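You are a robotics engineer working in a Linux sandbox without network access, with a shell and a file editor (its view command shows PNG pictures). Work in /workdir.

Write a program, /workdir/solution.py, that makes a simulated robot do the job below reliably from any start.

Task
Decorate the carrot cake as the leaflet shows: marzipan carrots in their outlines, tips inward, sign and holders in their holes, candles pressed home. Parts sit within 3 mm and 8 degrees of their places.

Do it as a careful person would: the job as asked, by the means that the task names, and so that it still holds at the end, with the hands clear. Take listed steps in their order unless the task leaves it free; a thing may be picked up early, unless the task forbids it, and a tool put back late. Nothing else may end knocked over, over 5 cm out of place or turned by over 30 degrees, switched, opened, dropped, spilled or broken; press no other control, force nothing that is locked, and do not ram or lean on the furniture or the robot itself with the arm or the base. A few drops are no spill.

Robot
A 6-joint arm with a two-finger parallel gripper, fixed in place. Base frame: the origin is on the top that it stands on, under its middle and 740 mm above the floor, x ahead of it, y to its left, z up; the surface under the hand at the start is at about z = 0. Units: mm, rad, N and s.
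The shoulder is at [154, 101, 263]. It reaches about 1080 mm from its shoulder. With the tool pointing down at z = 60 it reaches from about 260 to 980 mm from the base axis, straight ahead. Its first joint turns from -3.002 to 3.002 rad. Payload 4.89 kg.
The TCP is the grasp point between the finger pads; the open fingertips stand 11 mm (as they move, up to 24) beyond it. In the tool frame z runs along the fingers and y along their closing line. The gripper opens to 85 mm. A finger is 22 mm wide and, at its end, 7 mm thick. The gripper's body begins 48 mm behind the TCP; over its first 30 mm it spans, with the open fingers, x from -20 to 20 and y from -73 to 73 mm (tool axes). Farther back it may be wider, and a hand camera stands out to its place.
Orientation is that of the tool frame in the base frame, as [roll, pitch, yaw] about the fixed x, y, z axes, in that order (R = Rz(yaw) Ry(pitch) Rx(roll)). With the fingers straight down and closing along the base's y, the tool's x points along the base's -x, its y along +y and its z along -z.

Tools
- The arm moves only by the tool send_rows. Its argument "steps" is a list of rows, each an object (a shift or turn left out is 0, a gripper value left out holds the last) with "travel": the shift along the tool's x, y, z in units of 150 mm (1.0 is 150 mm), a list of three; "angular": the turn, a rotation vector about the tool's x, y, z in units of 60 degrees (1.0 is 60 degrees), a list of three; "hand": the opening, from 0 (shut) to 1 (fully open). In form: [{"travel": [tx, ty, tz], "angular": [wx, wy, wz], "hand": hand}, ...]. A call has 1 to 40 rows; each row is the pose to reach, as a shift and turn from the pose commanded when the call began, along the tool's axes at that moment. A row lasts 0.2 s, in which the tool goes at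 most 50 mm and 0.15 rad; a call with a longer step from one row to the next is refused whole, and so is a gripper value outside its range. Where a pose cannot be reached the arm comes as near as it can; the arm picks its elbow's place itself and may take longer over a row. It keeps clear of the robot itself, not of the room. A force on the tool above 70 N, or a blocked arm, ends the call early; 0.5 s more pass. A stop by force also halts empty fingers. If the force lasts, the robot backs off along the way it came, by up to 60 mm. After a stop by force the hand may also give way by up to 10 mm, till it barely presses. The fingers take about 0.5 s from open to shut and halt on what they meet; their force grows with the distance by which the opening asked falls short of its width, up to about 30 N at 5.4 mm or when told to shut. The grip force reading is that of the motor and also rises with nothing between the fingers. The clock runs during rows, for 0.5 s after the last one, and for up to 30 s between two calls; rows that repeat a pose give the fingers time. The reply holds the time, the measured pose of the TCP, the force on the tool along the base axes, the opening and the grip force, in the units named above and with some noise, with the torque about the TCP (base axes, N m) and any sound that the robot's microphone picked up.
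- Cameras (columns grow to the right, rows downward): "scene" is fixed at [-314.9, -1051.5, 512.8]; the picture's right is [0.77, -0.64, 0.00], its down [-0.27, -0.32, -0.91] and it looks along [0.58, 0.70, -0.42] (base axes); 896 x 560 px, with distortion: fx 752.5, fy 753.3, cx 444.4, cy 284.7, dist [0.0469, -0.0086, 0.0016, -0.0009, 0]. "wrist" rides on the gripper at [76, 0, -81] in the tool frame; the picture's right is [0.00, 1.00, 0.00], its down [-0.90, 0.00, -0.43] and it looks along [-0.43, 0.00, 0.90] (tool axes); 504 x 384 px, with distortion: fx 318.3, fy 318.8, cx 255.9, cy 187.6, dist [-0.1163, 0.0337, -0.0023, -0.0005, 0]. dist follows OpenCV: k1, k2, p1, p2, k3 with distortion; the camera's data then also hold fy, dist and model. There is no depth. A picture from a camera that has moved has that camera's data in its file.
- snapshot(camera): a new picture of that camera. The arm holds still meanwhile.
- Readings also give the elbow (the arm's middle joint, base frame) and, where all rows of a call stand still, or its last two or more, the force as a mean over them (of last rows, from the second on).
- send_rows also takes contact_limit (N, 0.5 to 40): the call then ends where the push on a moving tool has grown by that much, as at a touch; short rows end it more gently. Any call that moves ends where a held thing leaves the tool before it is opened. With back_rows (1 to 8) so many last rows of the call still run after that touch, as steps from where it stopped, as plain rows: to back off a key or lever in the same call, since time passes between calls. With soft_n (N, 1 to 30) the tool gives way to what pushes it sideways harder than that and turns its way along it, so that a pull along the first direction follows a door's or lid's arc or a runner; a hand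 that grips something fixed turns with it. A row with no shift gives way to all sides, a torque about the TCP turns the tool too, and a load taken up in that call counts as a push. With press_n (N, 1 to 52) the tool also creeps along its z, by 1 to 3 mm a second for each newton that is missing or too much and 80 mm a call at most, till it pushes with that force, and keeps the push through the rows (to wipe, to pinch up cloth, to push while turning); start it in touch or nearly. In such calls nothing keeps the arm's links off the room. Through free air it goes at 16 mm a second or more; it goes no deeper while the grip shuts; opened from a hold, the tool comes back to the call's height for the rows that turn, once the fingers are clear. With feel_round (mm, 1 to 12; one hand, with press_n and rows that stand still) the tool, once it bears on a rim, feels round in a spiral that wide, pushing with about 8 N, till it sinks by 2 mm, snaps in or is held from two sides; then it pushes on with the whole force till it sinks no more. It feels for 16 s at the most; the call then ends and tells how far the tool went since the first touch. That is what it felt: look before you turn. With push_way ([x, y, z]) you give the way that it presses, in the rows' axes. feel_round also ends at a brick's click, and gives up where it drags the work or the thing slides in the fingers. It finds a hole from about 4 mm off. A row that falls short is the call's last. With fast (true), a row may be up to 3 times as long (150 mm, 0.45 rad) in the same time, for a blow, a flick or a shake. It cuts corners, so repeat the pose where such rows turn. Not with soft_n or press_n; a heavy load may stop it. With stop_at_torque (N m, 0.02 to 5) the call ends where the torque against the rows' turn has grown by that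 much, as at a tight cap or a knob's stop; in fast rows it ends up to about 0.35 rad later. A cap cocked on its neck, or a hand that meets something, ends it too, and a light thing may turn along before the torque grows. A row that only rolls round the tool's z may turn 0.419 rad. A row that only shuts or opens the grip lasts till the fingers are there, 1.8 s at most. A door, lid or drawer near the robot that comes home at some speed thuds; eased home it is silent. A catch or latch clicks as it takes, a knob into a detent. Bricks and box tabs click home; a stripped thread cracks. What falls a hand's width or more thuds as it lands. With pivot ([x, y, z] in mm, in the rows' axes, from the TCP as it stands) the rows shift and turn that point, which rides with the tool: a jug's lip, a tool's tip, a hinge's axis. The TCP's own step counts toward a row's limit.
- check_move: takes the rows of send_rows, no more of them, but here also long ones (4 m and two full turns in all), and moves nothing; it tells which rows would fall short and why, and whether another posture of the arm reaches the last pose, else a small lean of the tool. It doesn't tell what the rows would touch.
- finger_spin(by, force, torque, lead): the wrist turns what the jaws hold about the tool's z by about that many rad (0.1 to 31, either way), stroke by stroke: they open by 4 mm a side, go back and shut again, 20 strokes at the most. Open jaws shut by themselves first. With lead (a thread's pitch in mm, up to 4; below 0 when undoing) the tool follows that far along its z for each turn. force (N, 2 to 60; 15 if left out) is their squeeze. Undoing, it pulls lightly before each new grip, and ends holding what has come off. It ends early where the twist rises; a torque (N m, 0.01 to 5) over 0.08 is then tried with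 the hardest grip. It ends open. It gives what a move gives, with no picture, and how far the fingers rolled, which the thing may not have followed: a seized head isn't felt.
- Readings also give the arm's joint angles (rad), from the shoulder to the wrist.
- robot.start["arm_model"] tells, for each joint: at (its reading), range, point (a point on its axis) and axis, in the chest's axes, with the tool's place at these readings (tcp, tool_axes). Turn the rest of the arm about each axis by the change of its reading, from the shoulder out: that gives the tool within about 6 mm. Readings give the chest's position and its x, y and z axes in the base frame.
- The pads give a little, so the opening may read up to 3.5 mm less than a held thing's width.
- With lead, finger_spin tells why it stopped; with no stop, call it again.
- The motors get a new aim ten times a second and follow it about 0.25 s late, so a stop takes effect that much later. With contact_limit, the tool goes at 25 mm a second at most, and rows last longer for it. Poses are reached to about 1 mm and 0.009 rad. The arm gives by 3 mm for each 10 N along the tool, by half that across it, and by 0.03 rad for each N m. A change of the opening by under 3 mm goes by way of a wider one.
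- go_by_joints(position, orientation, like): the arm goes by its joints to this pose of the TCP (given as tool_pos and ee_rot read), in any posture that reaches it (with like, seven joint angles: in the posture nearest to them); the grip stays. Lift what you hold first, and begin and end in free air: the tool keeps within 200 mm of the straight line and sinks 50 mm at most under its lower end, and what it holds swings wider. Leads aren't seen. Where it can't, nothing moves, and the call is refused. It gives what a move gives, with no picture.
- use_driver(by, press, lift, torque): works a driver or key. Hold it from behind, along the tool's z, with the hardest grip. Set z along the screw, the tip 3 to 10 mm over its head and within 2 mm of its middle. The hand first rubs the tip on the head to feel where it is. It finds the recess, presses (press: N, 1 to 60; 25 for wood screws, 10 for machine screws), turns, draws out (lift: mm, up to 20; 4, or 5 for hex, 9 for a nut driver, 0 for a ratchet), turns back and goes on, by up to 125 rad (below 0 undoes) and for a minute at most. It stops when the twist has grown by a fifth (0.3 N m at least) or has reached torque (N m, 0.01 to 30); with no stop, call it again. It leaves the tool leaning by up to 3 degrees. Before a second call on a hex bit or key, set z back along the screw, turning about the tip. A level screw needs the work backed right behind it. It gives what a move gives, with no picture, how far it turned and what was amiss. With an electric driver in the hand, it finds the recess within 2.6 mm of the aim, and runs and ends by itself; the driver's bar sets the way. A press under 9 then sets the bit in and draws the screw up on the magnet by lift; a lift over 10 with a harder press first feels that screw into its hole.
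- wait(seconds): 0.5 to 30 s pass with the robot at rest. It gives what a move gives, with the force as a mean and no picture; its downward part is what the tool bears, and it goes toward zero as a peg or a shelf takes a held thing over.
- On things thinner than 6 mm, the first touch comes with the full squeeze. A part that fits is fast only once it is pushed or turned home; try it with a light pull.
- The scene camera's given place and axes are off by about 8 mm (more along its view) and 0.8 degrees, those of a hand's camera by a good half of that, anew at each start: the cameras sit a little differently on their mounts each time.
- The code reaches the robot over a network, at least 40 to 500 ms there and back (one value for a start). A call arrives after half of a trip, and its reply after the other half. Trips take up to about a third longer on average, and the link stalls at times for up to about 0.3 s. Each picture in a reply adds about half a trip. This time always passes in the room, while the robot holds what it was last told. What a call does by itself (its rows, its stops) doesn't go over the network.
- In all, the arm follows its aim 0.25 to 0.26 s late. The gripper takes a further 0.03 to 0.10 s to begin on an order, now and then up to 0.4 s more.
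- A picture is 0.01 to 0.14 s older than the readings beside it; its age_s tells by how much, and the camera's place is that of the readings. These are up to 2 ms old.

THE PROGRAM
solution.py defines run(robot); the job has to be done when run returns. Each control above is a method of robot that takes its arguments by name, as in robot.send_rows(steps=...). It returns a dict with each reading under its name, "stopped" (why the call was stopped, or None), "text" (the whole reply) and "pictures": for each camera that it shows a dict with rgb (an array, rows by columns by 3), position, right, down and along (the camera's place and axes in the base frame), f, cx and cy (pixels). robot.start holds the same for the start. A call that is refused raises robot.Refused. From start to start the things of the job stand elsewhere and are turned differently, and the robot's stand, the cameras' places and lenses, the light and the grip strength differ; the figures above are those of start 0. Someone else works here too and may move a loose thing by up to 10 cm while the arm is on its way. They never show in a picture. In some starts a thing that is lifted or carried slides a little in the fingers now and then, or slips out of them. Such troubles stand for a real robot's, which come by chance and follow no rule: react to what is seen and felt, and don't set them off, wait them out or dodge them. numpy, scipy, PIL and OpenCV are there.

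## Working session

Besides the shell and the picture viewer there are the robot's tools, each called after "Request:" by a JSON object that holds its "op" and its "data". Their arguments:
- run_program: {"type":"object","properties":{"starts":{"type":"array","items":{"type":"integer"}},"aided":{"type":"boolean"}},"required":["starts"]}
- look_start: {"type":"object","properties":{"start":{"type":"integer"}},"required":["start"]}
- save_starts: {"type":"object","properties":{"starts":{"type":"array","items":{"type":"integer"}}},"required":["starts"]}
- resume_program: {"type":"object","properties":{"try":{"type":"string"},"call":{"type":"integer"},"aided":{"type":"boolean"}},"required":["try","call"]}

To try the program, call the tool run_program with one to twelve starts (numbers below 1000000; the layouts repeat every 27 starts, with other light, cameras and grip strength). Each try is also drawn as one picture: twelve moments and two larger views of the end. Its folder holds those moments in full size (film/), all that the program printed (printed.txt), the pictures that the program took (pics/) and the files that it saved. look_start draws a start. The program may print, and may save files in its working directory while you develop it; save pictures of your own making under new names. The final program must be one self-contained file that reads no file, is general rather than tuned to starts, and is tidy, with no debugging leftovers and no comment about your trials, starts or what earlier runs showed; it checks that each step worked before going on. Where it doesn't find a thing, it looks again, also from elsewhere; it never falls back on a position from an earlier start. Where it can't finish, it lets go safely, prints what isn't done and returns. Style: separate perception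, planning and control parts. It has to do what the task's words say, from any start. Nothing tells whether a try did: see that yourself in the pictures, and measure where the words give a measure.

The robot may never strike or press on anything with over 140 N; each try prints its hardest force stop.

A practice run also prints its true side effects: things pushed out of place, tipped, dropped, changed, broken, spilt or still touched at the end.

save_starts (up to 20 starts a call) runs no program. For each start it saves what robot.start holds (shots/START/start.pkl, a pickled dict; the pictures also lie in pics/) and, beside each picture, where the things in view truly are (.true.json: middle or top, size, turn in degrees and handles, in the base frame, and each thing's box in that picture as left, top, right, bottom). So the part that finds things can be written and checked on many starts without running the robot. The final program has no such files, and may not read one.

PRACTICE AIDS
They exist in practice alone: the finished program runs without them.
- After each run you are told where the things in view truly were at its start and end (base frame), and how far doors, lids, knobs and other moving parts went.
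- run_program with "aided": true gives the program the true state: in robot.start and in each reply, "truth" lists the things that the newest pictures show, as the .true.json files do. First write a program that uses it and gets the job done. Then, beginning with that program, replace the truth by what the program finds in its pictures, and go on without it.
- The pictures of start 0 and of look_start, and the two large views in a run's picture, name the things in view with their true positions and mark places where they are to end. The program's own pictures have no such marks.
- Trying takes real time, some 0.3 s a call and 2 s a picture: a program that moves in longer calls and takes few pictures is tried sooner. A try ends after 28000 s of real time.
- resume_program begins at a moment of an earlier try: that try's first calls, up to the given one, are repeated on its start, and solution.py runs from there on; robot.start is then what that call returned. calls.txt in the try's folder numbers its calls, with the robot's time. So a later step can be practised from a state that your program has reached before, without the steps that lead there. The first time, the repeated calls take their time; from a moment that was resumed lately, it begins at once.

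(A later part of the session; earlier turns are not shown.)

```bash
cd /workdir && ls runs/042_start2008 runs/042_start2008/pics | head -80; cat runs/042_start2008/calls.txt | cut -c1-150 | head -60; cat src/50_scout.py
```

```text
runs/042_start2008:
calls.txt
film
film.png
pics
printed.txt
solution.py

runs/042_start2008/pics:
000_scene.json
000_scene.png
000_wrist.json
000_wrist.png
006_wrist.json
006_wrist.png
010_wrist.json
010_wrist.png
013_wrist.json
013_wrist.png
016_wrist.json
016_wrist.png
020_wrist.json
020_wrist.png
023_wrist.json
023_wrist.png
027_wrist.json
027_wrist.png
031_wrist.json
031_wrist.png
034_wrist.json
034_wrist.png
037_wrist.json
037_wrist.png
041_wrist.json
041_wrist.png
044_wrist.json
044_wrist.png
048_wrist.json
048_wrist.png
051_wrist.json
051_wrist.png
055_wrist.json
055_wrist.png
058_wrist.json
058_wrist.png
1 2.3 s go_by_joints
2 4.7 s go_by_joints
3 6.7 s check_move
4 8.2 s send_rows
5 8.4 s snapshot
6 10.0 s check_move
7 13.2 s send_rows
8 13.4 s snapshot
9 14.4 s check_move
10 15.7 s send_rows
11 15.9 s snapshot
12 16.9 s check_move
13 18.2 s send_rows
14 18.4 s snapshot
15 19.3 s check_move
16 20.6 s send_rows
17 20.8 s snapshot
18 21.7 s check_move
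19 23.0 s send_rows
20 23.2 s snapshot
21 24.2 s check_move
22 26.1 s send_rows
23 26.3 s snapshot
24 27.6 s check_move
25 29.5 s send_rows
26 29.7 s snapshot
27 30.6 s check_move
28 31.7 s send_rows
29 31.9 s snapshot
30 32.9 s check_move
31 34.2 s send_rows
32 34.4 s snapshot
33 35.3 s check_move
34 36.8 s send_rows
35 37.0 s snapshot
36 37.9 s check_move
37 39.2 s send_rows
38 39.3 s snapshot
39 40.3 s check_move
40 42.2 s send_rows
41 42.5 s snapshot
42 43.7 s check_move
43 45.4 s send_rows
44 45.6 s snapshot
45 46.9 s check_move
46 49.2 s send_rows
47 49.4 s snapshot
48 50.7 s check_move
49 52.8 s send_rows
50 53.0 s snapshot


class Pilot:
    """Brings the hand from one place to another."""

    def __init__(self, arm, paths):
        self.arm, self.paths, self.world = arm, paths, paths.world

    @property
    def hand(self):
        held = self.world.held
        return Hand(self.arm.opening) if held is None else Hand(self.arm.opening, carry(held.pose, held.kind.skin))

    def way_to(self, goal, then=(), hand=None, without=None):
        """Rows to a pose, if the robot agrees to them and to going on through some more poses; else None."""
        if self.paths.from_refused(self.paths.kinematics.joints(np.array([goal, *then]))[0]).min() < 0:
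            return None
        rows = self.paths.route(self.arm.pose, goal, hand or self.hand, without)
        refused = None if rows is None else self.arm.refusal(rows, then)
        if refused is None:
            return rows
        self.paths.shun(refused)
        return None

    def travel(self, goal, then=()):
        """Goes to a pose if there is a way, and one on through some more poses; tells whether it went."""
        rows = self.way_to(goal, then)
        if rows is not None:
            self.arm.follow(rows)
        return rows is not None

    def get_ready(self):
        """Brings an arm that stands cramped, stretched or in another posture to where it can set out."""
        for _ in range(3):
            if self.paths.is_roomy(self.arm.joints, self.hand):
                return
            for q in self.paths.way_home(self.arm.joints):
                self.arm.swing(self.paths.kinematics.poses(q), q)
        raise Trouble("the arm does not get out of its posture")

    def get_clear(self):
        """Feels the way out of a tight spot, and up from among the things."""
        for _ in range(6):
            ways = (way for way in self.paths.escapes(self.arm.pose, self.hand)
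                    if self.arm.refusal(straight(self.arm.pose, shift(way) @ self.arm.pose, 12)) is None)
            way = next(ways, None)
            if way is None:
                return
            self.arm.feel(way, 5.0, 5.0)

    def narrow(self, opening):
        """Brings the empty fingers to an opening or less, away from anything that they could catch."""
        if opening < self.arm.order:
            if not self.paths.can_flex(self.arm.pose, self.arm.opening, opening):
                self.get_clear()
            self.arm.open(opening)


class Scout:
    """Takes the hand's camera round, and keeps what is known of the world up to date."""

    CALIBRATION_VIEWS = ((190, 5), (170, 35), (250, 35), (170, 35), (220, 35))
    SEARCH_ROUNDS = 3

    def __init__(self, pilot):
        self.pilot, self.arm, self.world = pilot, pilot.arm, pilot.world
        self.mount, self.cast, self.first_view = CAMERA_MOUNT, None, None
        self.cells = grid(*(np.arange(low + 10, high, 20) for low, high in WORK_AREA.T), [0])
        self.looks, self.likeliest = np.zeros(len(self.cells), int), np.array([-40.0, 0, 0])
        self.holder_astray = False

    def view(self):
        view = self.arm.snapshot(self.mount)
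        view.cast = view.cast if self.cast is None else self.cast
        return view

    def look(self, target, distance, **manner):
        """A view of a point, or None if the arm can get to no place from which it shows."""
        hand = self.pilot.hand if self.world.held else Hand(FULL_OPENING)
        for farther in (1, 1.35):
            poses = self.pilot.paths.viewpoints(self.arm.pose, target, distance * farther, hand, self.mount, **manner)
            if any(self.pilot.travel(pose) for pose in islice(poses, 10)):
                if not self.world.held:
                    self.arm.open(FULL_OPENING)
                return self.view()
        return None

    def looks_at(self, target, distance, leans, earlier=(), **manner):
        """Views of a point from different sides."""
        views = []
        for lean in leans:
            views.append(self.look(target, distance, earlier=[*earlier, *views], lean=lean * DEG, **manner))
            if views[-1] is None:
                raise Trouble("the camera cannot get there")
        return views

    # ---- The board, the cake and the camera's own place

    def get_bearings(self, first_overview):
        self.pilot.get_ready()
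        self._find_board(first_overview)
        for _ in range(3):
            views = self._calibrate(self._find_cake())
            if views:
                break
        else:
            raise Trouble("the cake's top does not show clearly")
        self.cast = colour_cast(views, self.world.board)
        for view in views:
            view.cast = self.cast
        self.world.board = self._board_in(views)
        self.world.parts += [Part(kind, self.world.board @ home) for kind in LEAFLET_ORDER for home in kind.homes]
        for view in self._find_leaflet(views):
            self._notice(view)

    def _find_leaflet(self, views):
        """Measures where the leaflet stands, by some views and one more if those do not do; gives all of them."""
        board = self.world.board
        if leaflet_offset(views, board) is None:
            view = self.look(carry(board @ PRINTED_PLATE, -15 * Z), 330, height=170, lean=30 * DEG)
            views = views + [view] * (view is not None)
        self.world.leaflet_offset = leaflet_offset(views, board) or 0.0
        return views

    def _find_board(self, overview):
        views = [overview]
        for heading in np.array([0, -45, 45, -80, 80]) * DEG:
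            self.world.board = find_board(views)
            if self.world.board is not None:
                view = self.look(carry(self.world.board, [-60, 0, 40]), 350, height=200, lean=10 * DEG)
                if view is not None:
                    view.cast = self.cast = colour_cast([view], self.world.board)
                    self.world.board = fit_board([view], self.world)
                    if self.world.board is not None:
                        self.first_view = view
                        return
            self.world.board = None
            view = self.look(carry(turn(Z, heading), 500 * X), 440, height=290) or self.arm.overview()
            view.cast = colour_cast([view])
            views = [*(earlier for earlier in views if earlier.tool is not None), view]
        raise Trouble("the board is nowhere to be seen")

    def _board_in(self, views):
        """The board's pose by some views, and by wider ones if those do not do."""
        board = fit_board(views, self.world) if views else None
        if board is None:
            wide = self.looks_at(carry(self.world.board, [-40, 0, 40]), 350, (10, 25), height=200)
            board = fit_board(views + wide, self.world)
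        if board is None:
            raise Trouble("the board's edges do not show clearly")
        return board

    def track_board(self):
        """Measures the board's pose anew, and takes note if it has moved."""
        board = self._board_in([])
        if not alike(board, self.world.board, 2, 0.5 * DEG):
            self.world.move_board(board)

    def _find_cake(self):
        """The cake's rough pose, by wide views over the board."""
        for place in ([-60, 0], [-60, 0], [-150, 150], [-150, -150], [20, 180], [20, -180]):
            target = carry(self.world.board, [*place, 40])
            view, self.first_view = self.first_view or self.look(target, 350, height=200), None
            if view is not None:
                cake, score = spot_cake(view, target, 280)
                if score > 0.1:
                    return cake
        raise Trouble("the cake is nowhere to be seen")

    def _calibrate(self, rough):
        """Measures the camera's mount and the cake's pose together; gives the views, or None if they disagree."""
        self.world.cake, views, marks = rough, [], []
        for distance, lean in self.CALIBRATION_VIEWS:
            view = self.look(rough[:3, 3], distance, earlier=views, lean=lean * DEG, height=115, varied=True)
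            found = view and cake_alone(view, rough[:3, 3])
            if found:
                views.append(view)
                self.world.cake, marks = found[0], marks + found[1]
        if len(views) < 4:
            return None
        _, cake = calibrate(views, marks, self.world.cake)
        marks = cake_marks(views, cake, (), 3)
        mount, cake = calibrate(views, marks, cake)
        if min(support([some for some in marks if some.view is view], cake) for view in views) < 35:
            return None
        self.mount, self.world.cake = mount, cake
        return views

    def _covers(self, view):
        """Convex shapes that may hide the cake's top."""
        things = [(part.kind, part.pose) for part in self.world.seated()]
        things += [(held.kind, view.tool @ held.pose) for held in [self.world.held] if held]
        return [carry(pose, points) for kind, pose in things for _, points in kind.pieces]

    def _cake_in(self, views, guess, spread):
        """The cake's pose near a guess, if the views bear one out."""
        move = guess @ inverse(self.world.cake)
        covers = [carry(move, points) for points in self._covers(views[-1])]
        cake, marks = fit_cake(views, Belief(guess, spread, guess), covers)
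        return cake if support(marks, cake) > 16 * len(views) else None

    def cake_stayed(self, view):
        """Whether a view shows the cake where it was."""
        cake = self._cake_in([view], self.world.cake, [2, 2, 0.3, 0.003, 0.003, 0.03])
        return cake is not None and np.abs(carry(cake, RINGS) - carry(self.world.cake, RINGS)).max() < 1.0

    def track_cake(self):
        """Measures the cake's pose anew, and the board's if the cake has moved; gives the views of the cake."""
        earlier = guess = self.world.cake
        for _ in range(4):
            views = self.looks_at(guess[:3, 3], 200, (20, 20), height=115)
            cake = self._cake_in(views, guess, [3, 3, 1, 0.01, 0.01, 0.03])
            if cake is None:
                cake = self._cake_in(views, spot_cake(views[-1], guess[:3, 3], 120)[0], [10, 10, 6, 0.1, 0.1, 0.1])
            if cake is not None:
                if not alike(cake, earlier, 4, 2 * DEG):
                    with suppress(Trouble):
                        self.track_board()
                self.world.move_cake(cake)
                return views
            guess = self._find_cake()
            self.world.move_cake(guess)
        raise Trouble("the cake's top does not show clearly")

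    def _in_place(self, part, pose, score, views):
        """Whether views show a thing in its seat. A white holder on white icing shows by hiding its ring."""
        if part.kind is HOLDER:
            return max(ring_shown(view, self.world.cake, HOLDER_HOLES[part.seat]) for view in views) < 0.5
        coloured = max(colour_shown(view, part.kind, pose) for view in views) > 0.2
        least_score = 0.27 if coloured and part.kind is not CARROT else 0.42
        passed_before = part is not self.world.seated()[-1]
        return score > least_score and self.world.fits_seat(part.kind, pose, part.seat, grace=0.4 * passed_before)

    def inspect(self):
        """Looks at everything on the cake; what is not in its place counts as loose again."""
        views, doubtful = self.track_cake(), self.world.seated()
        if doubtful and doubtful[-1].kind is CARROT:
            pose, views = self._roll_of(doubtful[-1], views)
            doubtful[-1].pose = pose if is_rolled(pose) else doubtful[-1].pose
        for more in (True, True, False):
            fits = {part: fit_part(views, part.kind, Belief(part.pose, [2, 2, 2, 0.06, 0.06, 0.08]), self.world)
                    for part in doubtful}
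            doubtful = [part for part, fit in fits.items() if not self._in_place(part, *fit, views)]
            if not doubtful:
                return
            if more:
                views = views[-2:] + self.looks_at(doubtful[0].position, 190, (28, 28), views, height=115)
        for part in doubtful:
            print(f"A {part.kind.name} is not in its place.")
            self.expect(part, fits[part][0], sure=fits[part][1] > 0.42)

    # ---- Loose things

    def _sought(self):
        return [kind for kind in LEAFLET_ORDER
                if sum(part.kind is kind and part.sure for part in self.world.parts) < len(kind.seats)]

    def _spot(self, views, kind, *where):
        """Fits of loose things. Icing can look like a holder, so none counts on the cake unless one fell there."""
        return [(pose, score) for pose, score in spot_parts(views, kind, self.world, *where)
                if kind is not HOLDER or self.holder_astray or not self.world.on_cake(Part(kind, pose))]

    def _notice(self, view, least_score=0.56):
        """Adds the loose things that a view shows, and marks off the ground that it shows."""
        for kind in self._sought():
            for pose, score in self._spot([view], kind):
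                if score > least_score and all(gap(pose[:3, 3], part.position) > 18 for part in self.world.parts):
                    self.world.parts.append(Part(kind, pose, sure=False))
        points = carry(self.world.room, self.cells + 16 * Z)
        shown = view.read(cv2.erode(view.clear, np.ones((21, 21)), borderValue=0), view.project(points)) > 0.9
        shown &= (np.linalg.norm(view.eye - points, axis=1) < 440) & (angle_between(view.eye - points, Z) < 48 * DEG)
        self.looks += shown & self.world.in_sight(view.eye, points)

    def search(self, kind, count):
        """Looks over the table, least seen parts first, until so many loose things of a kind are known."""
        points = carry(self.world.room, self.cells + 16 * Z)
        walls = [CAKE_SOLIDS[1].moved(self.world.cake), self.world.leaflet, ROBOT_STAND[1]]
        self.looks[clearance(walls, points[:, None], 1) < 0] = self.SEARCH_ROUNDS
        likely = np.exp(-np.linalg.norm((self.cells - self.likeliest)[:, :2] / [200, 300], axis=1) ** 2)
        apart = np.linalg.norm(self.cells[:, None] - self.cells, axis=-1)
        while len(self.world.loose(kind)) < count and self.looks.min() < self.SEARCH_ROUNDS:
            done = self.looks.min()
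            worth = np.exp(-(apart / 130) ** 2) @ (likely * (self.looks == done))
            cell = np.argmax(worth * (self.looks == done))
            view = self.look(points[cell], 320 - 40 * done, height=125, lean=(8 + 12 * done) * DEG)
            if view is not None:
                self._notice(view, 0.56 - 0.08 * done)
            self.looks[(apart[cell] < 65) & (self.looks == done)] += 1

    def expect(self, part, pose, sure=False):
        """Takes note that a thing is loose, and about here."""
        self.world.parts = [other for other in self.world.parts if other is not part]
        self.world.parts.append(replace(part, pose=pose, seat=None, sure=sure))
        self.looks[:], self.likeliest = 0, carry(inverse(self.world.room), pose[:3, 3])
        self.holder_astray |= part.kind is HOLDER and gap(pose[:2, 3], self.world.cake[:2, 3]) < 105

    def examine(self, part):
        """Measures a loose thing and its neighbours from close by; gives the views, or None if it is gone."""
        tall = part.position[2] - self.world.ground(part.position) > 15
        views = self.looks_at(part.position, 190, (40, 40) if tall and part.kind is not HOLDER else (20, 20), height=55)
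        middle = part.position.copy()
        for kind in {part.kind, CARROT, HOLDER} & {*self.world.lacking()}:
            fits = [fit_part(views, kind, Belief(known.pose, [3, 3, 2, 0.1, 0.1, 0.1]), self.world)
                    for known in self.world.near(kind, middle, 15) if known.sure and known.seat is None]
            fits = [settled(views, kind, *fit, self.world) for fit in fits]
            if kind is not part.kind or not fits or fits[0][1] < 0.6 or kind in (CARROT, HOLDER):
                fits += self._spot(views, kind, middle, 110 if kind is part.kind else 65)
            self._merge(kind, fits, part)
        if part.kind is CARROT and part in self.world.parts:
            part.pose, views = self._roll_of(part, views)
        return views if part in self.world.parts else None

    def _roll_of(self, carrot, views):
        """A carrot's pose with its true side up, as further views from its sides show it; and all the views."""
        with suppress(Trouble):
            views = views + self.looks_at(carrot.position, 175, (50, 50), views, height=55)
        return right_way_up(views, carrot.pose, self.world), views

    def _merge(self, kind, fits, examined):
        """Brings the known things of a kind into line with fresh fits."""
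        white_on_white = kind is examined.kind is HOLDER and self.world.on_cake(examined)
        confirmed, least_score = [], 0.36 if white_on_white else 0.48
        for pose, score in sorted(fits, key=lambda fit: -fit[1]):
            if score > least_score and all(gap(pose[:3, 3], other.position) > 12 for other in confirmed):
                known = [part for part in self.world.near(kind, pose[:3, 3], 25) if part not in confirmed]
                if not known:
                    known = [Part(kind, pose, sure=False)]
                    self.world.parts += known
                if known[0].seat is None:
                    known[0].pose = upright_frame(kind, pose)
                    known[0].sure |= known[0] is examined
                confirmed.append(known[0])
        if examined.kind is kind and examined not in confirmed:
            self.world.parts.remove(examined)
            if examined.sure:
                self.looks[:], self.likeliest = 0, carry(inverse(self.world.room), examined.position)

    def _turn_of(self, part):
        """Sorts loose things: those on the cake first, those that gave trouble last, else by distance."""
        return part.failures - 2 * self.world.on_cake(part), gap(part.position, self.arm.pose[:3, 3])

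    def find(self, kind, latest=False):
        """A loose thing of a kind, or the one that was let go last, freshly measured; and the views of it."""
        count = len(self.world.loose(kind)) if latest else 1
        for attempt in range(12):
            self.search(kind, count)
            loose = self.world.loose(kind)
            if not loose:
                break
            part = loose[-1] if latest else min(loose, key=self._turn_of)
            part.failures += 1
            if self.world.on_cake(part) and not (part.sure or latest):
                self.track_cake()
            views = part in self.world.parts and self.examine(part)
            if views:
                part.failures -= 1
                return part, views
            if attempt % 3 == 1:
                self.track_board()
        raise Missing(f"no further {kind.name} is to be seen")

    def confirm(self, part, views):
        """Refines a thing's pose by a view from where the hand is, and makes sure that it is still there."""
        view = self.view()
        pose, score = fit_part([*views, view], part.kind, Belief(part.pose, [1, 1, 1, 0.05, 0.05, 0.05]),
                               self.world, (1.5, 1))
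        alone, _ = fit_part([view], part.kind, Belief(pose, [1, 1, 1, 0.05, 0.05, 0.05]), self.world, (1.5, 1))
        fits = agreement([view], part.kind, alone, self.world)
        if len(fits) > 20 and fits.mean() < 0.35:
            raise Trouble(f"the {part.kind.name} is no longer where it was")
        pose = settled([*views, view], part.kind, pose, score, self.world)[0]
        part.pose = nearest_spin(part.kind, pose, part.pose)
```

View /workdir/runs/042_start2008/film.png

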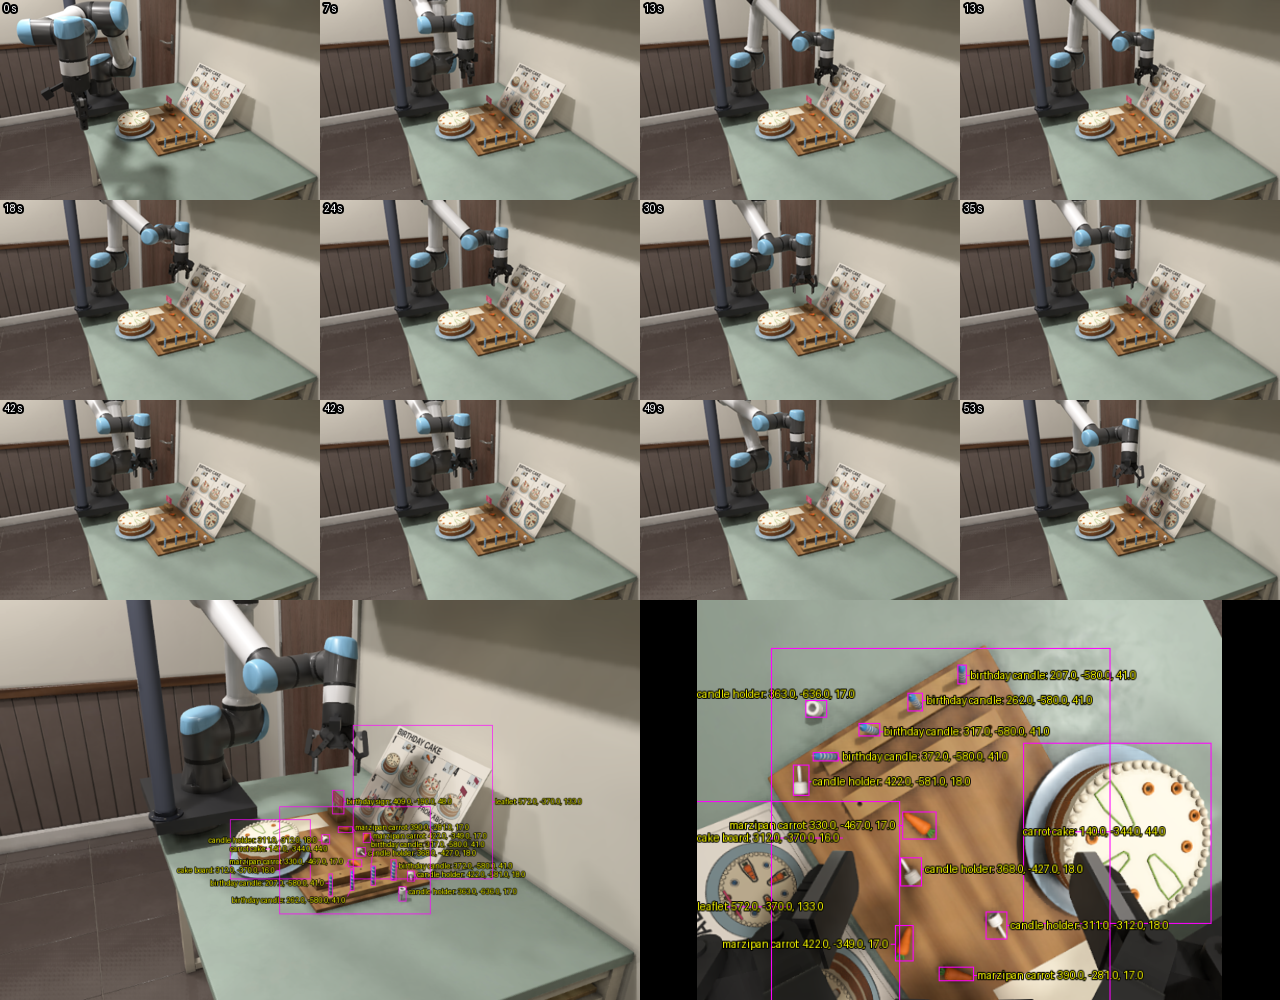

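View /workdir/runs/042_start2007/film.png

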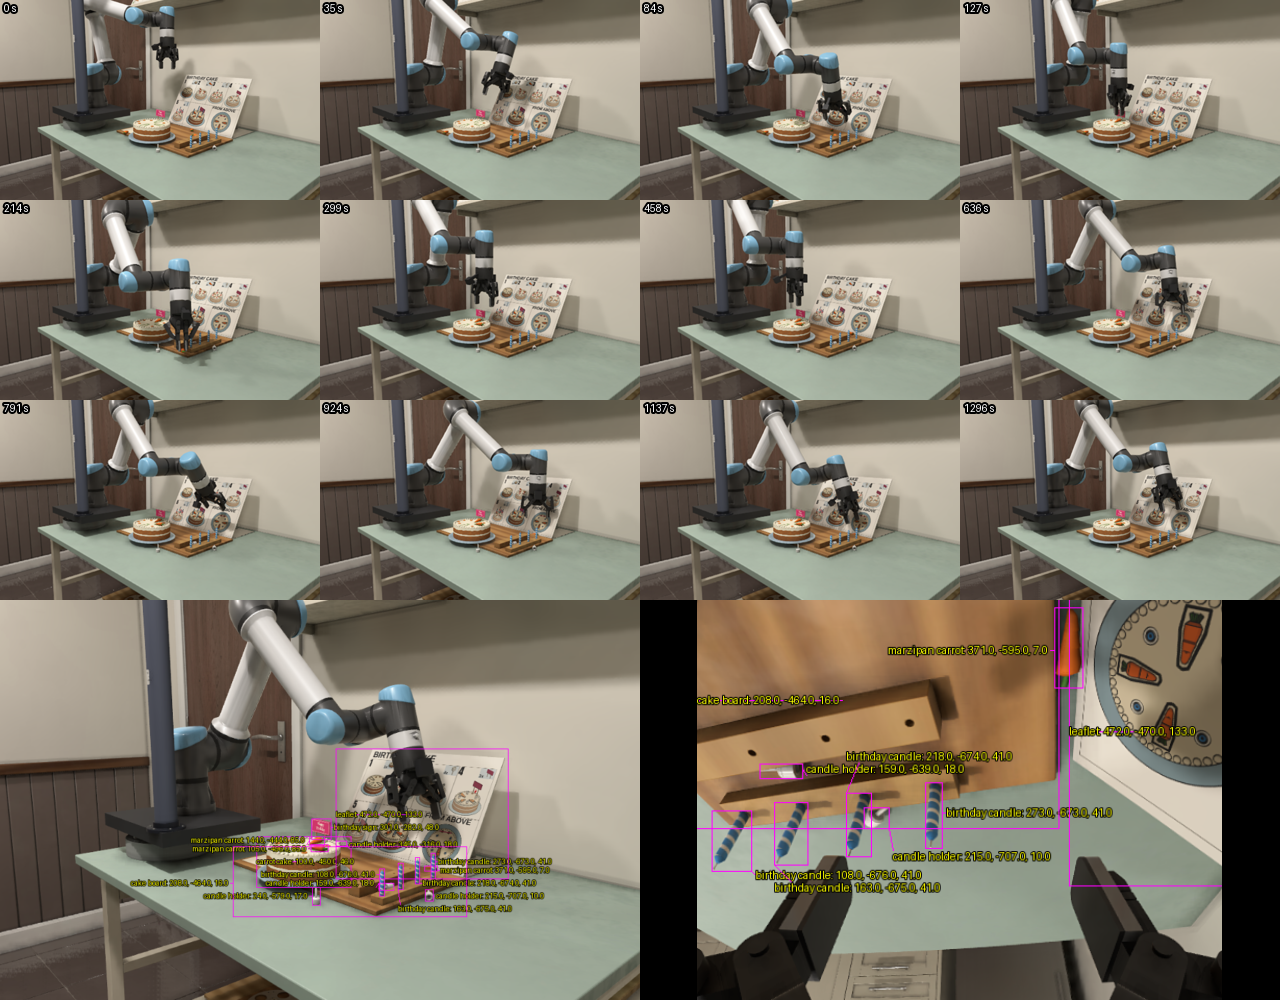

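```bash
cd /workdir && cat dev/sheet.py | head -30; ./py dev/sheet.py runs/042_start2008 0 60 5 0.6; cat src/22_find.py
```

```text
import sys,glob,cv2,numpy as np,os
run,a,b=sys.argv[1],int(sys.argv[2]),int(sys.argv[3]); cols=int(sys.argv[4]); sc=float(sys.argv[5])
fs=sorted(glob.glob(f'runs/{run}/pics/*_wrist.png'))[1:]
ts=[l.split()[:2] for l in open(f'runs/{run}/calls.txt') if 'snapshot' in l]
ims=[]
for i in range(a,min(b,len(fs))):
    im=cv2.resize(cv2.imread(fs[i]),None,fx=sc,fy=sc,interpolation=cv2.INTER_AREA)
    cv2.putText(im,f"{i} c{ts[i][0]} {ts[i][1]}s",(3,14),0,0.45,(0,255,255),1)
    ims.append(im)
while len(ims)%cols: ims.append(ims[0]*0)
cv2.imwrite('pics/a.png',np.vstack([np.hstack(ims[i:i+cols]) for i in range(0,len(ims),cols)]))
print(len(fs),len(ts))


class Plan:
    """Colour evidence from some views, laid out on a level plane."""

    def __init__(self, views, colours, middle, reach, cell):
        self.cell, steps = cell, np.arange(-reach, reach + cell / 2, cell)
        self.points = middle + np.stack(np.broadcast_arrays(steps[None], steps[:, None], 0), axis=-1)
        total, count = 0, 0
        for view in views:
            pixels = view.project(self.points)
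            layers = np.stack([view.clear * view.colour(name) for name in colours] + [view.clear], axis=-1)
            values = view.read(layers, pixels)
            total, count = total + values[..., :-1], count + values[..., -1:]
        self.evidence = (total / np.maximum(count, 1)).astype(np.float32)

    def match(self, pattern, radius, angles):
        """The pose at which a pattern (points -> weights of the colours) fits best, and its score."""
        half = int(radius / self.cell)
        steps = np.arange(-half, half + 1) * self.cell
        flat = np.stack(np.meshgrid(steps, steps), axis=-1)
        best = (-np.inf, None)
        for angle in angles:
            weights = pattern(flat @ turn(Z, angle)[:2, :2]).astype(np.float32)
            scores = cv2.matchTemplate(self.evidence, weights, cv2.TM_CCORR) / np.maximum(weights, 0).sum()
            _, score, _, (column, row) = cv2.minMaxLoc(scores)
            if score > best[0]:
                best = (score, shift(self.points[row + half, column + half]) @ turn(Z, angle))
        return best[1], best[0]


def board_pattern(points):
    """Weights of wood, table and cream round the board's middle."""
    board, paper = within(points, -BOARD_HALF, BOARD_HALF), within(points, *PAPER)
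    border = within(points, -BOARD_HALF - 50, BOARD_HALF + 50) & ~board
    leaflet = border & within(points, [BOARD_HALF[0], -200], [np.inf, 200])
    areas = np.stack([board & ~paper, paper, border & ~leaflet, leaflet], axis=-1)
    return areas @ np.array([[1, -1, 0], [-1, -1, 1], [-1, 0.3, 0], [-0.5, -0.5, 0.5]])


def find_board(views):
    """The board's rough pose, or None."""
    plan = Plan(views, ("wood", "table", "cream"), np.array([300, 0, BOARD_TOP]), 1050, 5.0)
    pose, score = plan.match(board_pattern, 350, np.arange(0, 360, 3) * DEG)
    return shift([0, 0, -BOARD_TOP]) @ pose if score > 0.25 else None


def border_marks(view, world, reach):
    """Where the wood ends at the board's edge and at the paper, sought up to `reach` mm to either side.

    It also gives the count of the points in sight at which it has sought.
    """
    marks, sought, steps = [], 0, np.linspace(-reach - 2, reach + 2, 41)
    for (low, high), sense, step_down in (((-BOARD_HALF, BOARD_HALF), 1, BOARD_TOP), (PAPER, -1, 0)):
        points, directions = along_polygon(corners([*low, BOARD_TOP], [*high, BOARD_TOP])[[0, 4, 6, 2]], 10)
        outward = sense * np.cross(directions, Z)
        points[:, 2] -= step_down * (dot(carry(inverse(world.board), view.eye) - points, outward) > 0)
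        pixels = view.project(carry(world.board, points[:, None] + outward[:, None] * steps[:, None]))
        wood = view.read(view.colour("wood"), pixels)
        fall = np.minimum(wood[:, :-8], wood[:, 2:-6]) - np.maximum(wood[:, 6:-2], wood[:, 8:])
        fall = np.maximum(fall - 0.5, 0) * (np.abs(np.arange(fall.shape[1]) - fall.argmax(axis=1)[:, None]) < 4)
        found = points + outward * (fall @ steps[4:-4] / np.maximum(fall.sum(axis=1), 1e-6))[:, None]
        placed = carry(world.board, points)
        in_sight = (view.read(view.clear, pixels).min(axis=1) > 0.5) & world.in_sight(view.eye, placed + Z)
        seen, sought = in_sight & (fall.sum(axis=1) > 0), sought + in_sight.sum()
        normals = normals_in(view, placed, directions @ world.board[:3, :3].T)
        marks.append(Marks(view, points[seen], view.project(carry(world.board, found))[seen], normals[seen]))
    return [some for some in marks if len(some.points)], sought


def border_pattern(points):
    """Weights of wood to both sides of the board's edge and of the paper's."""
    def wood(grown):
        paper = within(points, PAPER[0] + grown, PAPER[1] - grown)
        return 1.0 * (within(points, -BOARD_HALF - grown, BOARD_HALF + grown) & ~paper)

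    return (2 * wood(0) - wood(-9) - wood(9))[..., None]


def fit_board(views, world):
    """The board's pose within some 15 cm of the believed one, or None if the views bear none out."""
    plan = Plan(views, ["wood"], carry(world.board, BOARD_TOP * Z), 450, 3.0)
    rough = plan.match(border_pattern, 290, rotation_vector(world.board)[2] + np.arange(-15, 16) * DEG)[0]
    trial = World(shift(-BOARD_TOP * Z) @ rough, world.cake)
    belief = Belief(trial.board, [15, 15, 0.01, 1e-5, 1e-5, 0.03])
    for reach in (12, 8, 6, 4):
        marks = [some for view in views for some in border_marks(view, trial, reach)[0]]
        trial.board = adjust(trial.board, marks, belief, reach / 5)
    found, sought = zip(*(border_marks(view, trial, 8) for view in views))
    hits = sum(len(some.points) for some in chain(*found))
    return trial.board if hits > max(30, 0.5 * sum(sought)) else None


def leaflet_offset(views, board):
    """How far the leaflet stands to the board's left, by the rim of the blue plate printed on it; or None."""
    offsets, scores = np.arange(-100, 101.0), 0
    rings = np.concatenate([circle(radius, count=48) for radius in (47.5, 39, 56)])
    points = carry(board @ shift(offsets[:, None] * Y) @ PRINTED_PLATE, rings).reshape(len(offsets), 3, -1, 3)
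    for view in views:
        pixels = view.project(points)
        blue = view.read(view.tones[2] - view.tones[1], pixels)
        rim = ramp(blue[:, 0] - blue[:, 1:].max(axis=1), 0.02, 0.15) * view.read(view.clear, pixels).min(axis=1)
        scores = scores + rim.mean(axis=1) ** 2
    return offsets[scores.argmax()] if scores.max() > 0.25 else None


def colour_cast(views, board=None):
    """The tones that white has in these views, as told by the table, which is less red than all round it."""
    points, samples = grid(np.arange(-200, 1000, 8), np.arange(-900, 600, 8), [0]), []
    if board is not None:
        local = carry(inverse(board), points)[:, :2]
        points = points[within(local, *BARE_TABLE) & ~within(local, -BOARD_HALF - 40, BOARD_HALF + 40)]
    for view in views:
        pixels = view.project(points)
        light, red, blue = (view.read(tone, pixels) for tone in view.tones)
        samples.append(np.c_[red, blue][(view.read(view.clear, pixels) > 0.9) & (light > 60) & (light < 245)])
    samples = np.concatenate(samples)
    if len(samples) < 50:
        return views[0].cast
    return np.median(samples[samples[:, 0] < np.percentile(samples[:, 0], 20) + 0.05], axis=0) - TABLE_TONES


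def outline_points(spacing):
    """Points on the three outlines in the cake's frame, and the lines' directions there."""
    points, directions = along_polygon(np.c_[OUTLINE, np.full(len(OUTLINE), OUTLINE_LEVEL)], spacing)
    turns = turn(Z, np.array(OUTLINE_HEADINGS))
    return carry(turns, points).reshape(-1, 3), carry(turns, directions).reshape(-1, 3)


def cake_pattern(points):
    """Weights of ring, outline and cream on the cake's top; it may be decorated or bare."""
    ring = KDTree(RINGS[:, :2]).query(points)[0] < RING_RADIUS + 1
    line = KDTree(outline_points(1.0)[0][:, :2]).query(points)[0]
    icing = (np.linalg.norm(points, axis=-1) < 72) & ~ring & (line > 3)
    areas = np.stack([ring, line < 3, icing, icing & (line > 11)], axis=-1)
    return areas @ np.array([[4, 0, 0], [0, 6, 0], [0, -0.6, 0.15], [-0.8, 0, 0]])


def spot_cake(view, near, reach):
    """The rough pose of what looks most like the cake within `reach` of a point, and its score."""
    middle = np.array([*near[:2], BOARD_TOP + RING_LEVEL])
    plan = Plan([view], ("ring", "outline", "cream"), middle, reach + 80, 2.5)
    return plan.match(cake_pattern, 75, np.arange(0, 360, 4) * DEG)


def ring_marks(view, cake, free):
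    """The middles of those rings that a view shows whole."""
    patch = grid(*[np.arange(-9, 9.1, 0.75)] * 2, [0])
    patch = patch[np.linalg.norm(patch, axis=1) < 9]
    middles = RINGS.copy()
    for _ in range(5):
        pixels = view.project(carry(cake, middles[:, None] + patch))
        weights = view.read(view.colour("ring"), pixels)
        middles += weights @ patch / np.maximum(weights.sum(axis=1, keepdims=True), 1)
    share = weights.mean(axis=1) / (RING_RADIUS / 9) ** 2
    whole = (view.read(free, pixels).min(axis=1) > 0.5) & (share > 0.65) & (share < 1.5)
    return Marks(view, np.repeat(RINGS[whole], 2, axis=0),
                 np.repeat(view.project(carry(cake, middles[whole])), 2, axis=0),
                 np.tile(np.eye(2), (whole.sum(), 1)), weight=3.0)


def outline_marks(view, cake, free, reach):
    """The middle of the outlines' piping, sought up to `reach` mm to either side."""
    points, directions = outline_points(6.0)
    across, steps = np.cross(directions, Z), np.linspace(-reach, reach, 21)
    pixels = view.project(carry(cake, points[:, None] + across[:, None] * steps[:, None]))
    profile = view.read(view.colour("outline"), pixels)
    weights = np.maximum(profile - 0.5 * profile.max(axis=1, keepdims=True), 0)
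    seen = (profile.max(axis=1) > 0.12) & (view.read(free, pixels).min(axis=1) > 0.5)
    seen &= weights[:, [0, -1]].max(axis=1) == 0
    found = points + across * (weights @ steps / np.maximum(weights.sum(axis=1), 1e-6))[:, None]
    normals = normals_in(view, carry(cake, points), directions @ cake[:3, :3].T)
    return Marks(view, points[seen], view.project(carry(cake, found))[seen], normals[seen])


def cake_marks(views, cake, covers, reach):
    """Marks on the cake's top wherever none of the convex shapes in `covers` hides it."""
    marks = []
    for view in views:
        free = view.clear * view.uncovered(covers, 1)
        marks += [ring_marks(view, cake, free), outline_marks(view, cake, free, reach)]
    return [some for some in marks if len(some.points)]


def fit_cake(views, belief, covers=()):
    """The cake's pose near a believed one, and the marks that bear it out."""
    cake = belief.pose
    for reach, tolerance in ((7, 3), (6, 2), (5, 1), (3.5, 0.7), (3, 0.5)):
        marks = cake_marks(views, cake, covers, reach)
        cake = adjust(cake, marks, belief, tolerance)
    return cake, marks


def support(all_marks, pose):
    """The weighted count of marks that agree with a pose."""
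    return sum(marks.weight * np.sum(np.abs(marks.misfit(pose)) < 1) for marks in all_marks)


def cake_alone(view, near):
    """The cake's pose by one close view of its bare top, and the marks; None if it is not there."""
    cake, marks = fit_cake([view], Belief(spot_cake(view, near, 130)[0], [10, 10, 6, 0.1, 0.1, 0.1]))
    return (cake, marks) if support(marks, cake) > 45 else None


def calibrate(views, all_marks, cake):
    """The camera's mount and the cake's pose that bring marks from several views into line."""
    mount = CAMERA_MOUNT
    nominal = Belief(CAMERA_MOUNT, [8, 8, 8, 0.015, 0.015, 0.015])
    for tolerance in (10, 10, 3, 1, 0.5, 0.5, 0.5):
        slopes, misfits = nominal.rows(mount)
        rows = [(np.c_[np.zeros((6, 6)), slopes], misfits)]
        too_high = cake[2, 3] - BOARD_TOP - RING_LEVEL
        if angle_between(cake[:3, 2], Z) < 1.5 * DEG and abs(too_high) < 6:    # it stands flat on the board
            rows.append((np.r_[cake[2, :3], np.zeros(9)][None] / 0.2, [too_high / 0.2]))
        for marks in all_marks:
            misfit = marks.misfit(cake)
            weights = robust_weights(marks, misfit, tolerance)
            slopes = np.c_[marks.slopes(cake, cake), -marks.slopes(cake, marks.view.camera)]
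            rows.append((slopes * weights[:, None], misfit * weights))
        step = solve(rows)
        cake, mount = nudged(cake, step[:6]), nudged(mount, step[6:])
        for view in views:
            view.camera = view.tool @ mount
    return mount, cakeTraceback (most recent call last):
  File "/workdir/dev/sheet.py", line 4, in <module>
    ts=[l.split()[:2] for l in open(f'runs/{run}/calls.txt') if 'snapshot' in l]
                               ~~~~^^^^^^^^^^^^^^^^^^^^^^^^^
FileNotFoundError: [Errno 2] No such file or directory: 'runs/runs/042_start2008/calls.txt'
```

View /workdir/pics/a.png

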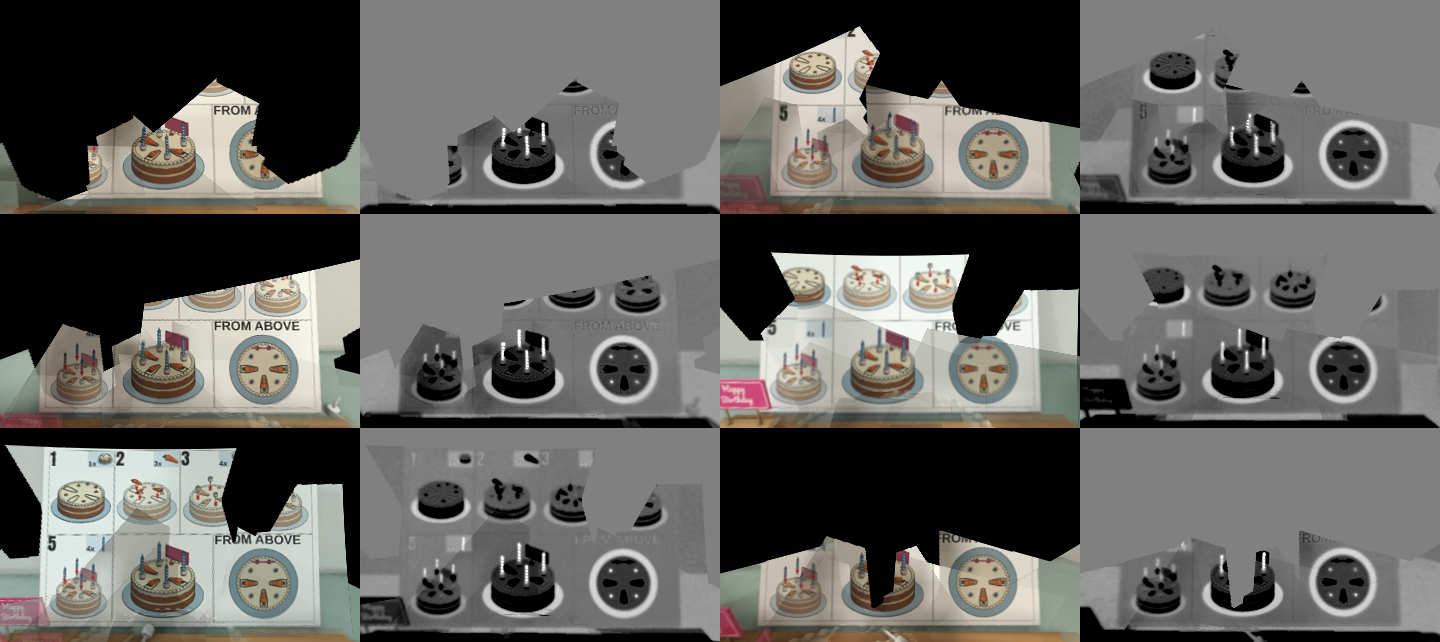

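```bash
cd /workdir && ./py dev/sheet.py 042_start2008 0 60 4 0.7; cat src/20_view.py | head -150
```

```text
16 16


# ======================================================================================
# Perception
# ======================================================================================


def ramp(values, low, high):
    """0 at `low`, 1 at `high`, and level beyond them."""
    return np.clip((values - low) / (high - low), 0, 1)


def band(values, middle, width):
    """1 within `width` of the middle, and 0 beyond twice that."""
    return ramp(np.abs(values - middle), 2 * width, width)


# Colours go by brightness and by tones: the logarithms of red and of blue over green, 0 for white.
TABLE_TONES = np.array([-0.10, -0.025])
COLOURS = {
    "wood": lambda light, red, blue: band(red, 0.29, 0.11) * band(blue, -0.38, 0.14),
    "table": lambda light, red, blue: ramp(red, -0.02, -0.06) * band(blue, -0.03, 0.08) * ramp(light, 40, 70),
    "cream": lambda light, red, blue: band(red, 0.03, 0.06) * band(blue, -0.06, 0.08) * ramp(light, 90, 130),
    "ring": lambda light, red, blue: ramp(red - blue, 0.33, 0.83) * ramp(red, 0.06, 0.18),
    "outline": lambda light, red, blue: ramp(-red - blue, 0.12, 0.85) * ramp(red, 0.04, -0.02),
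    "orange": lambda light, red, blue: ramp(red, 0.38, 0.58) * ramp(blue, -0.3, -0.55),
    "green": lambda light, red, blue: ramp(red, -0.05, -0.3) * ramp(blue, -0.15, -0.35),
    "pink": lambda light, red, blue: ramp(red, 0.15, 0.45) * ramp(blue, 0.0, 0.2),
    "blue": lambda light, red, blue: ramp(blue - red, 0.3, 0.55),
    "stripes": lambda light, red, blue: np.maximum(ramp(blue - red, 0.15, 0.3), COLOURS["white"](light, red, blue)),
    "white": lambda light, red, blue: (ramp(red, -0.075, -0.03) * ramp(red, 0.16, 0.07) * ramp(light, 25, 50)
                                       * ramp(blue + 0.8 * np.maximum(red - 0.02, 0), -0.055, -0.02)
                                       * ramp(blue, 0.1, 0.05)),
}


class View:
    """A picture with its camera's lens and pose."""

    def __init__(self, picture, tool=None, opening=None, mount=None):
        self.rgb = picture["rgb"].astype(np.float32)
        self.focal = np.array([picture["f"], picture.get("fy", picture["f"])])
        self.centre = np.array([picture["cx"], picture["cy"]])
        self.lens = np.array(picture.get("dist", np.zeros(5)), float)
        self.size = np.array(self.rgb.shape[1::-1])
        self.tool, self.opening = tool, opening
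        self.cast, self.colours = np.array([0.02, -0.05]), {}
        if tool is None:
            axes = np.stack([picture[name] for name in ("right", "down", "along")], axis=1)
            self.camera = pose_of(Rotation.from_matrix(axes).as_matrix(), picture["position"])
        else:
            self.camera = tool @ mount

    @property
    def eye(self):
        return self.camera[:3, 3]

    def project(self, points, camera=None):
        """Pixels of points; those far outside the field of view land far outside the picture."""
        camera = self.camera if camera is None else camera
        local = (points - camera[:3, 3]) @ camera[:3, :3]
        x, y = np.moveaxis(local[..., :2] / np.maximum(local[..., 2:], 1e-3), -1, 0)
        k1, k2, p1, p2, k3 = self.lens
        square = np.minimum(x * x + y * y, 1.6)
        gain = 1 + square * (k1 + square * (k2 + square * k3)) + 2 * np.clip(p1 * y + p2 * x, -0.1, 0.1)
        return self.centre + self.focal * np.stack([x * gain + p2 * square, y * gain + p1 * square], axis=-1)

    def rays(self, pixels):
        (fx, fy), (cx, cy) = self.focal, self.centre
        matrix = np.array([[fx, 0, cx], [0, fy, cy], [0, 0, 1]])
        flat = cv2.undistortPoints(np.array(pixels, float).reshape(-1, 1, 2), matrix, self.lens)[:, 0]
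        return unit(np.c_[flat, np.ones(len(flat))] @ self.camera[:3, :3].T)

    def on_level(self, pixels, height):
        rays = self.rays(pixels)
        return self.eye + rays * (height - self.eye[2]) / np.minimum(rays[:, 2:], -1e-3)

    def scale(self, point):
        """Pixels for each mm at a point."""
        return self.focal[0] / max((point - self.eye) @ self.camera[:3, 2], 1.0)

    @staticmethod
    def read(image, pixels):
        """Values between the pixels of an image, 0 outside it."""
        where = np.clip(pixels, -9, 9999).astype(np.float32).reshape(-1, 2)
        values = cv2.remap(image, np.resize(where, (len(where) // 64 + 1, 64, 2)), None, cv2.INTER_LINEAR)
        return values.reshape(-1, *image.shape[2:])[:len(where)].reshape(pixels.shape[:-1] + image.shape[2:])

    @cached_property
    def tones(self):
        """Brightness, and the logarithms of red and of blue over green."""
        red, green, blue = np.moveaxis(cv2.GaussianBlur(self.rgb, (0, 0), 0.6) + 4, -1, 0)
        return green, np.log(red / green), np.log(blue / green)

    def colour(self, name):
        """How well each pixel fits a colour, from 0 to 1."""
        key = (name, *self.cast)
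        if key not in self.colours:
            light, red, blue = self.tones
            fit = COLOURS[name](light, red - self.cast[0], blue - self.cast[1])
            if name == "white":
                fit = np.where(self.rgb.max(axis=-1) > 251, self._highlights(), fit)
            self.colours[key] = fit.astype(np.float32)
        return self.colours[key]

    def _highlights(self):
        """Overexposed patches that are too small to be the paper or the icing."""
        glaring = (self.rgb.max(axis=-1) > 251).astype(np.uint8)
        size = int(22 * self.focal[0] / max(self.eye[2] - 20, 100))
        wide = cv2.morphologyEx(glaring, cv2.MORPH_OPEN, cv2.getStructuringElement(cv2.MORPH_ELLIPSE, (size, size)))
        _, patches = cv2.connectedComponents(glaring)
        return ~np.isin(patches, patches[wide > 0]) & (self.rgb.min(axis=-1) > 225)

    def uncovered(self, shapes, margin):
        """1 where none of some convex shapes, each given by points, comes within `margin` pixels."""
        mask = np.ones(self.rgb.shape[:2], np.uint8)
        for points in shapes:
            if np.all((points - self.eye) @ self.camera[:3, 2] > 5):
                cv2.fillConvexPoly(mask, cv2.convexHull(np.round(self.project(points)).astype(np.int32)), 0)
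        return cv2.erode(mask, np.ones((2 * margin + 1,) * 2, np.uint8)).astype(np.float32)

    @cached_property
    def clear(self):
        """1 where the hand does not hide the view, else 0."""
        if self.tool is None:
            return self.uncovered([], 0)
        boxes = [corners(low, high) for low, high in finger_boxes(self.opening)]
        boxes += [box * [1, -1, 1] for box in boxes] + [corners([-20, -66, -70], [20, 66, -46])]
        return self.uncovered([carry(self.tool, box) for box in boxes], 4)


@dataclass
class Marks:
    """Points of a thing that a view shows at some pixels, as measured along some directions."""

    view: View
    points: np.ndarray
    pixels: np.ndarray
    directions: np.ndarray
    weight: float = 1.0

    def misfit(self, pose):
        return dot(self.view.project(carry(pose, self.points)) - self.pixels, self.directions)

    def slopes(self, pose, frame):
        """How the misfit grows as the thing shifts and turns along a frame's axes."""
        points = carry(pose, self.points)
        moved = self.view.project(points + 0.01 * frame[:3, :3].T[:, None]) - self.view.project(points)
        along = dot(moved, self.directions).T / 0.01
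        return np.c_[along, np.cross(carry(inverse(frame), points), along)]
```

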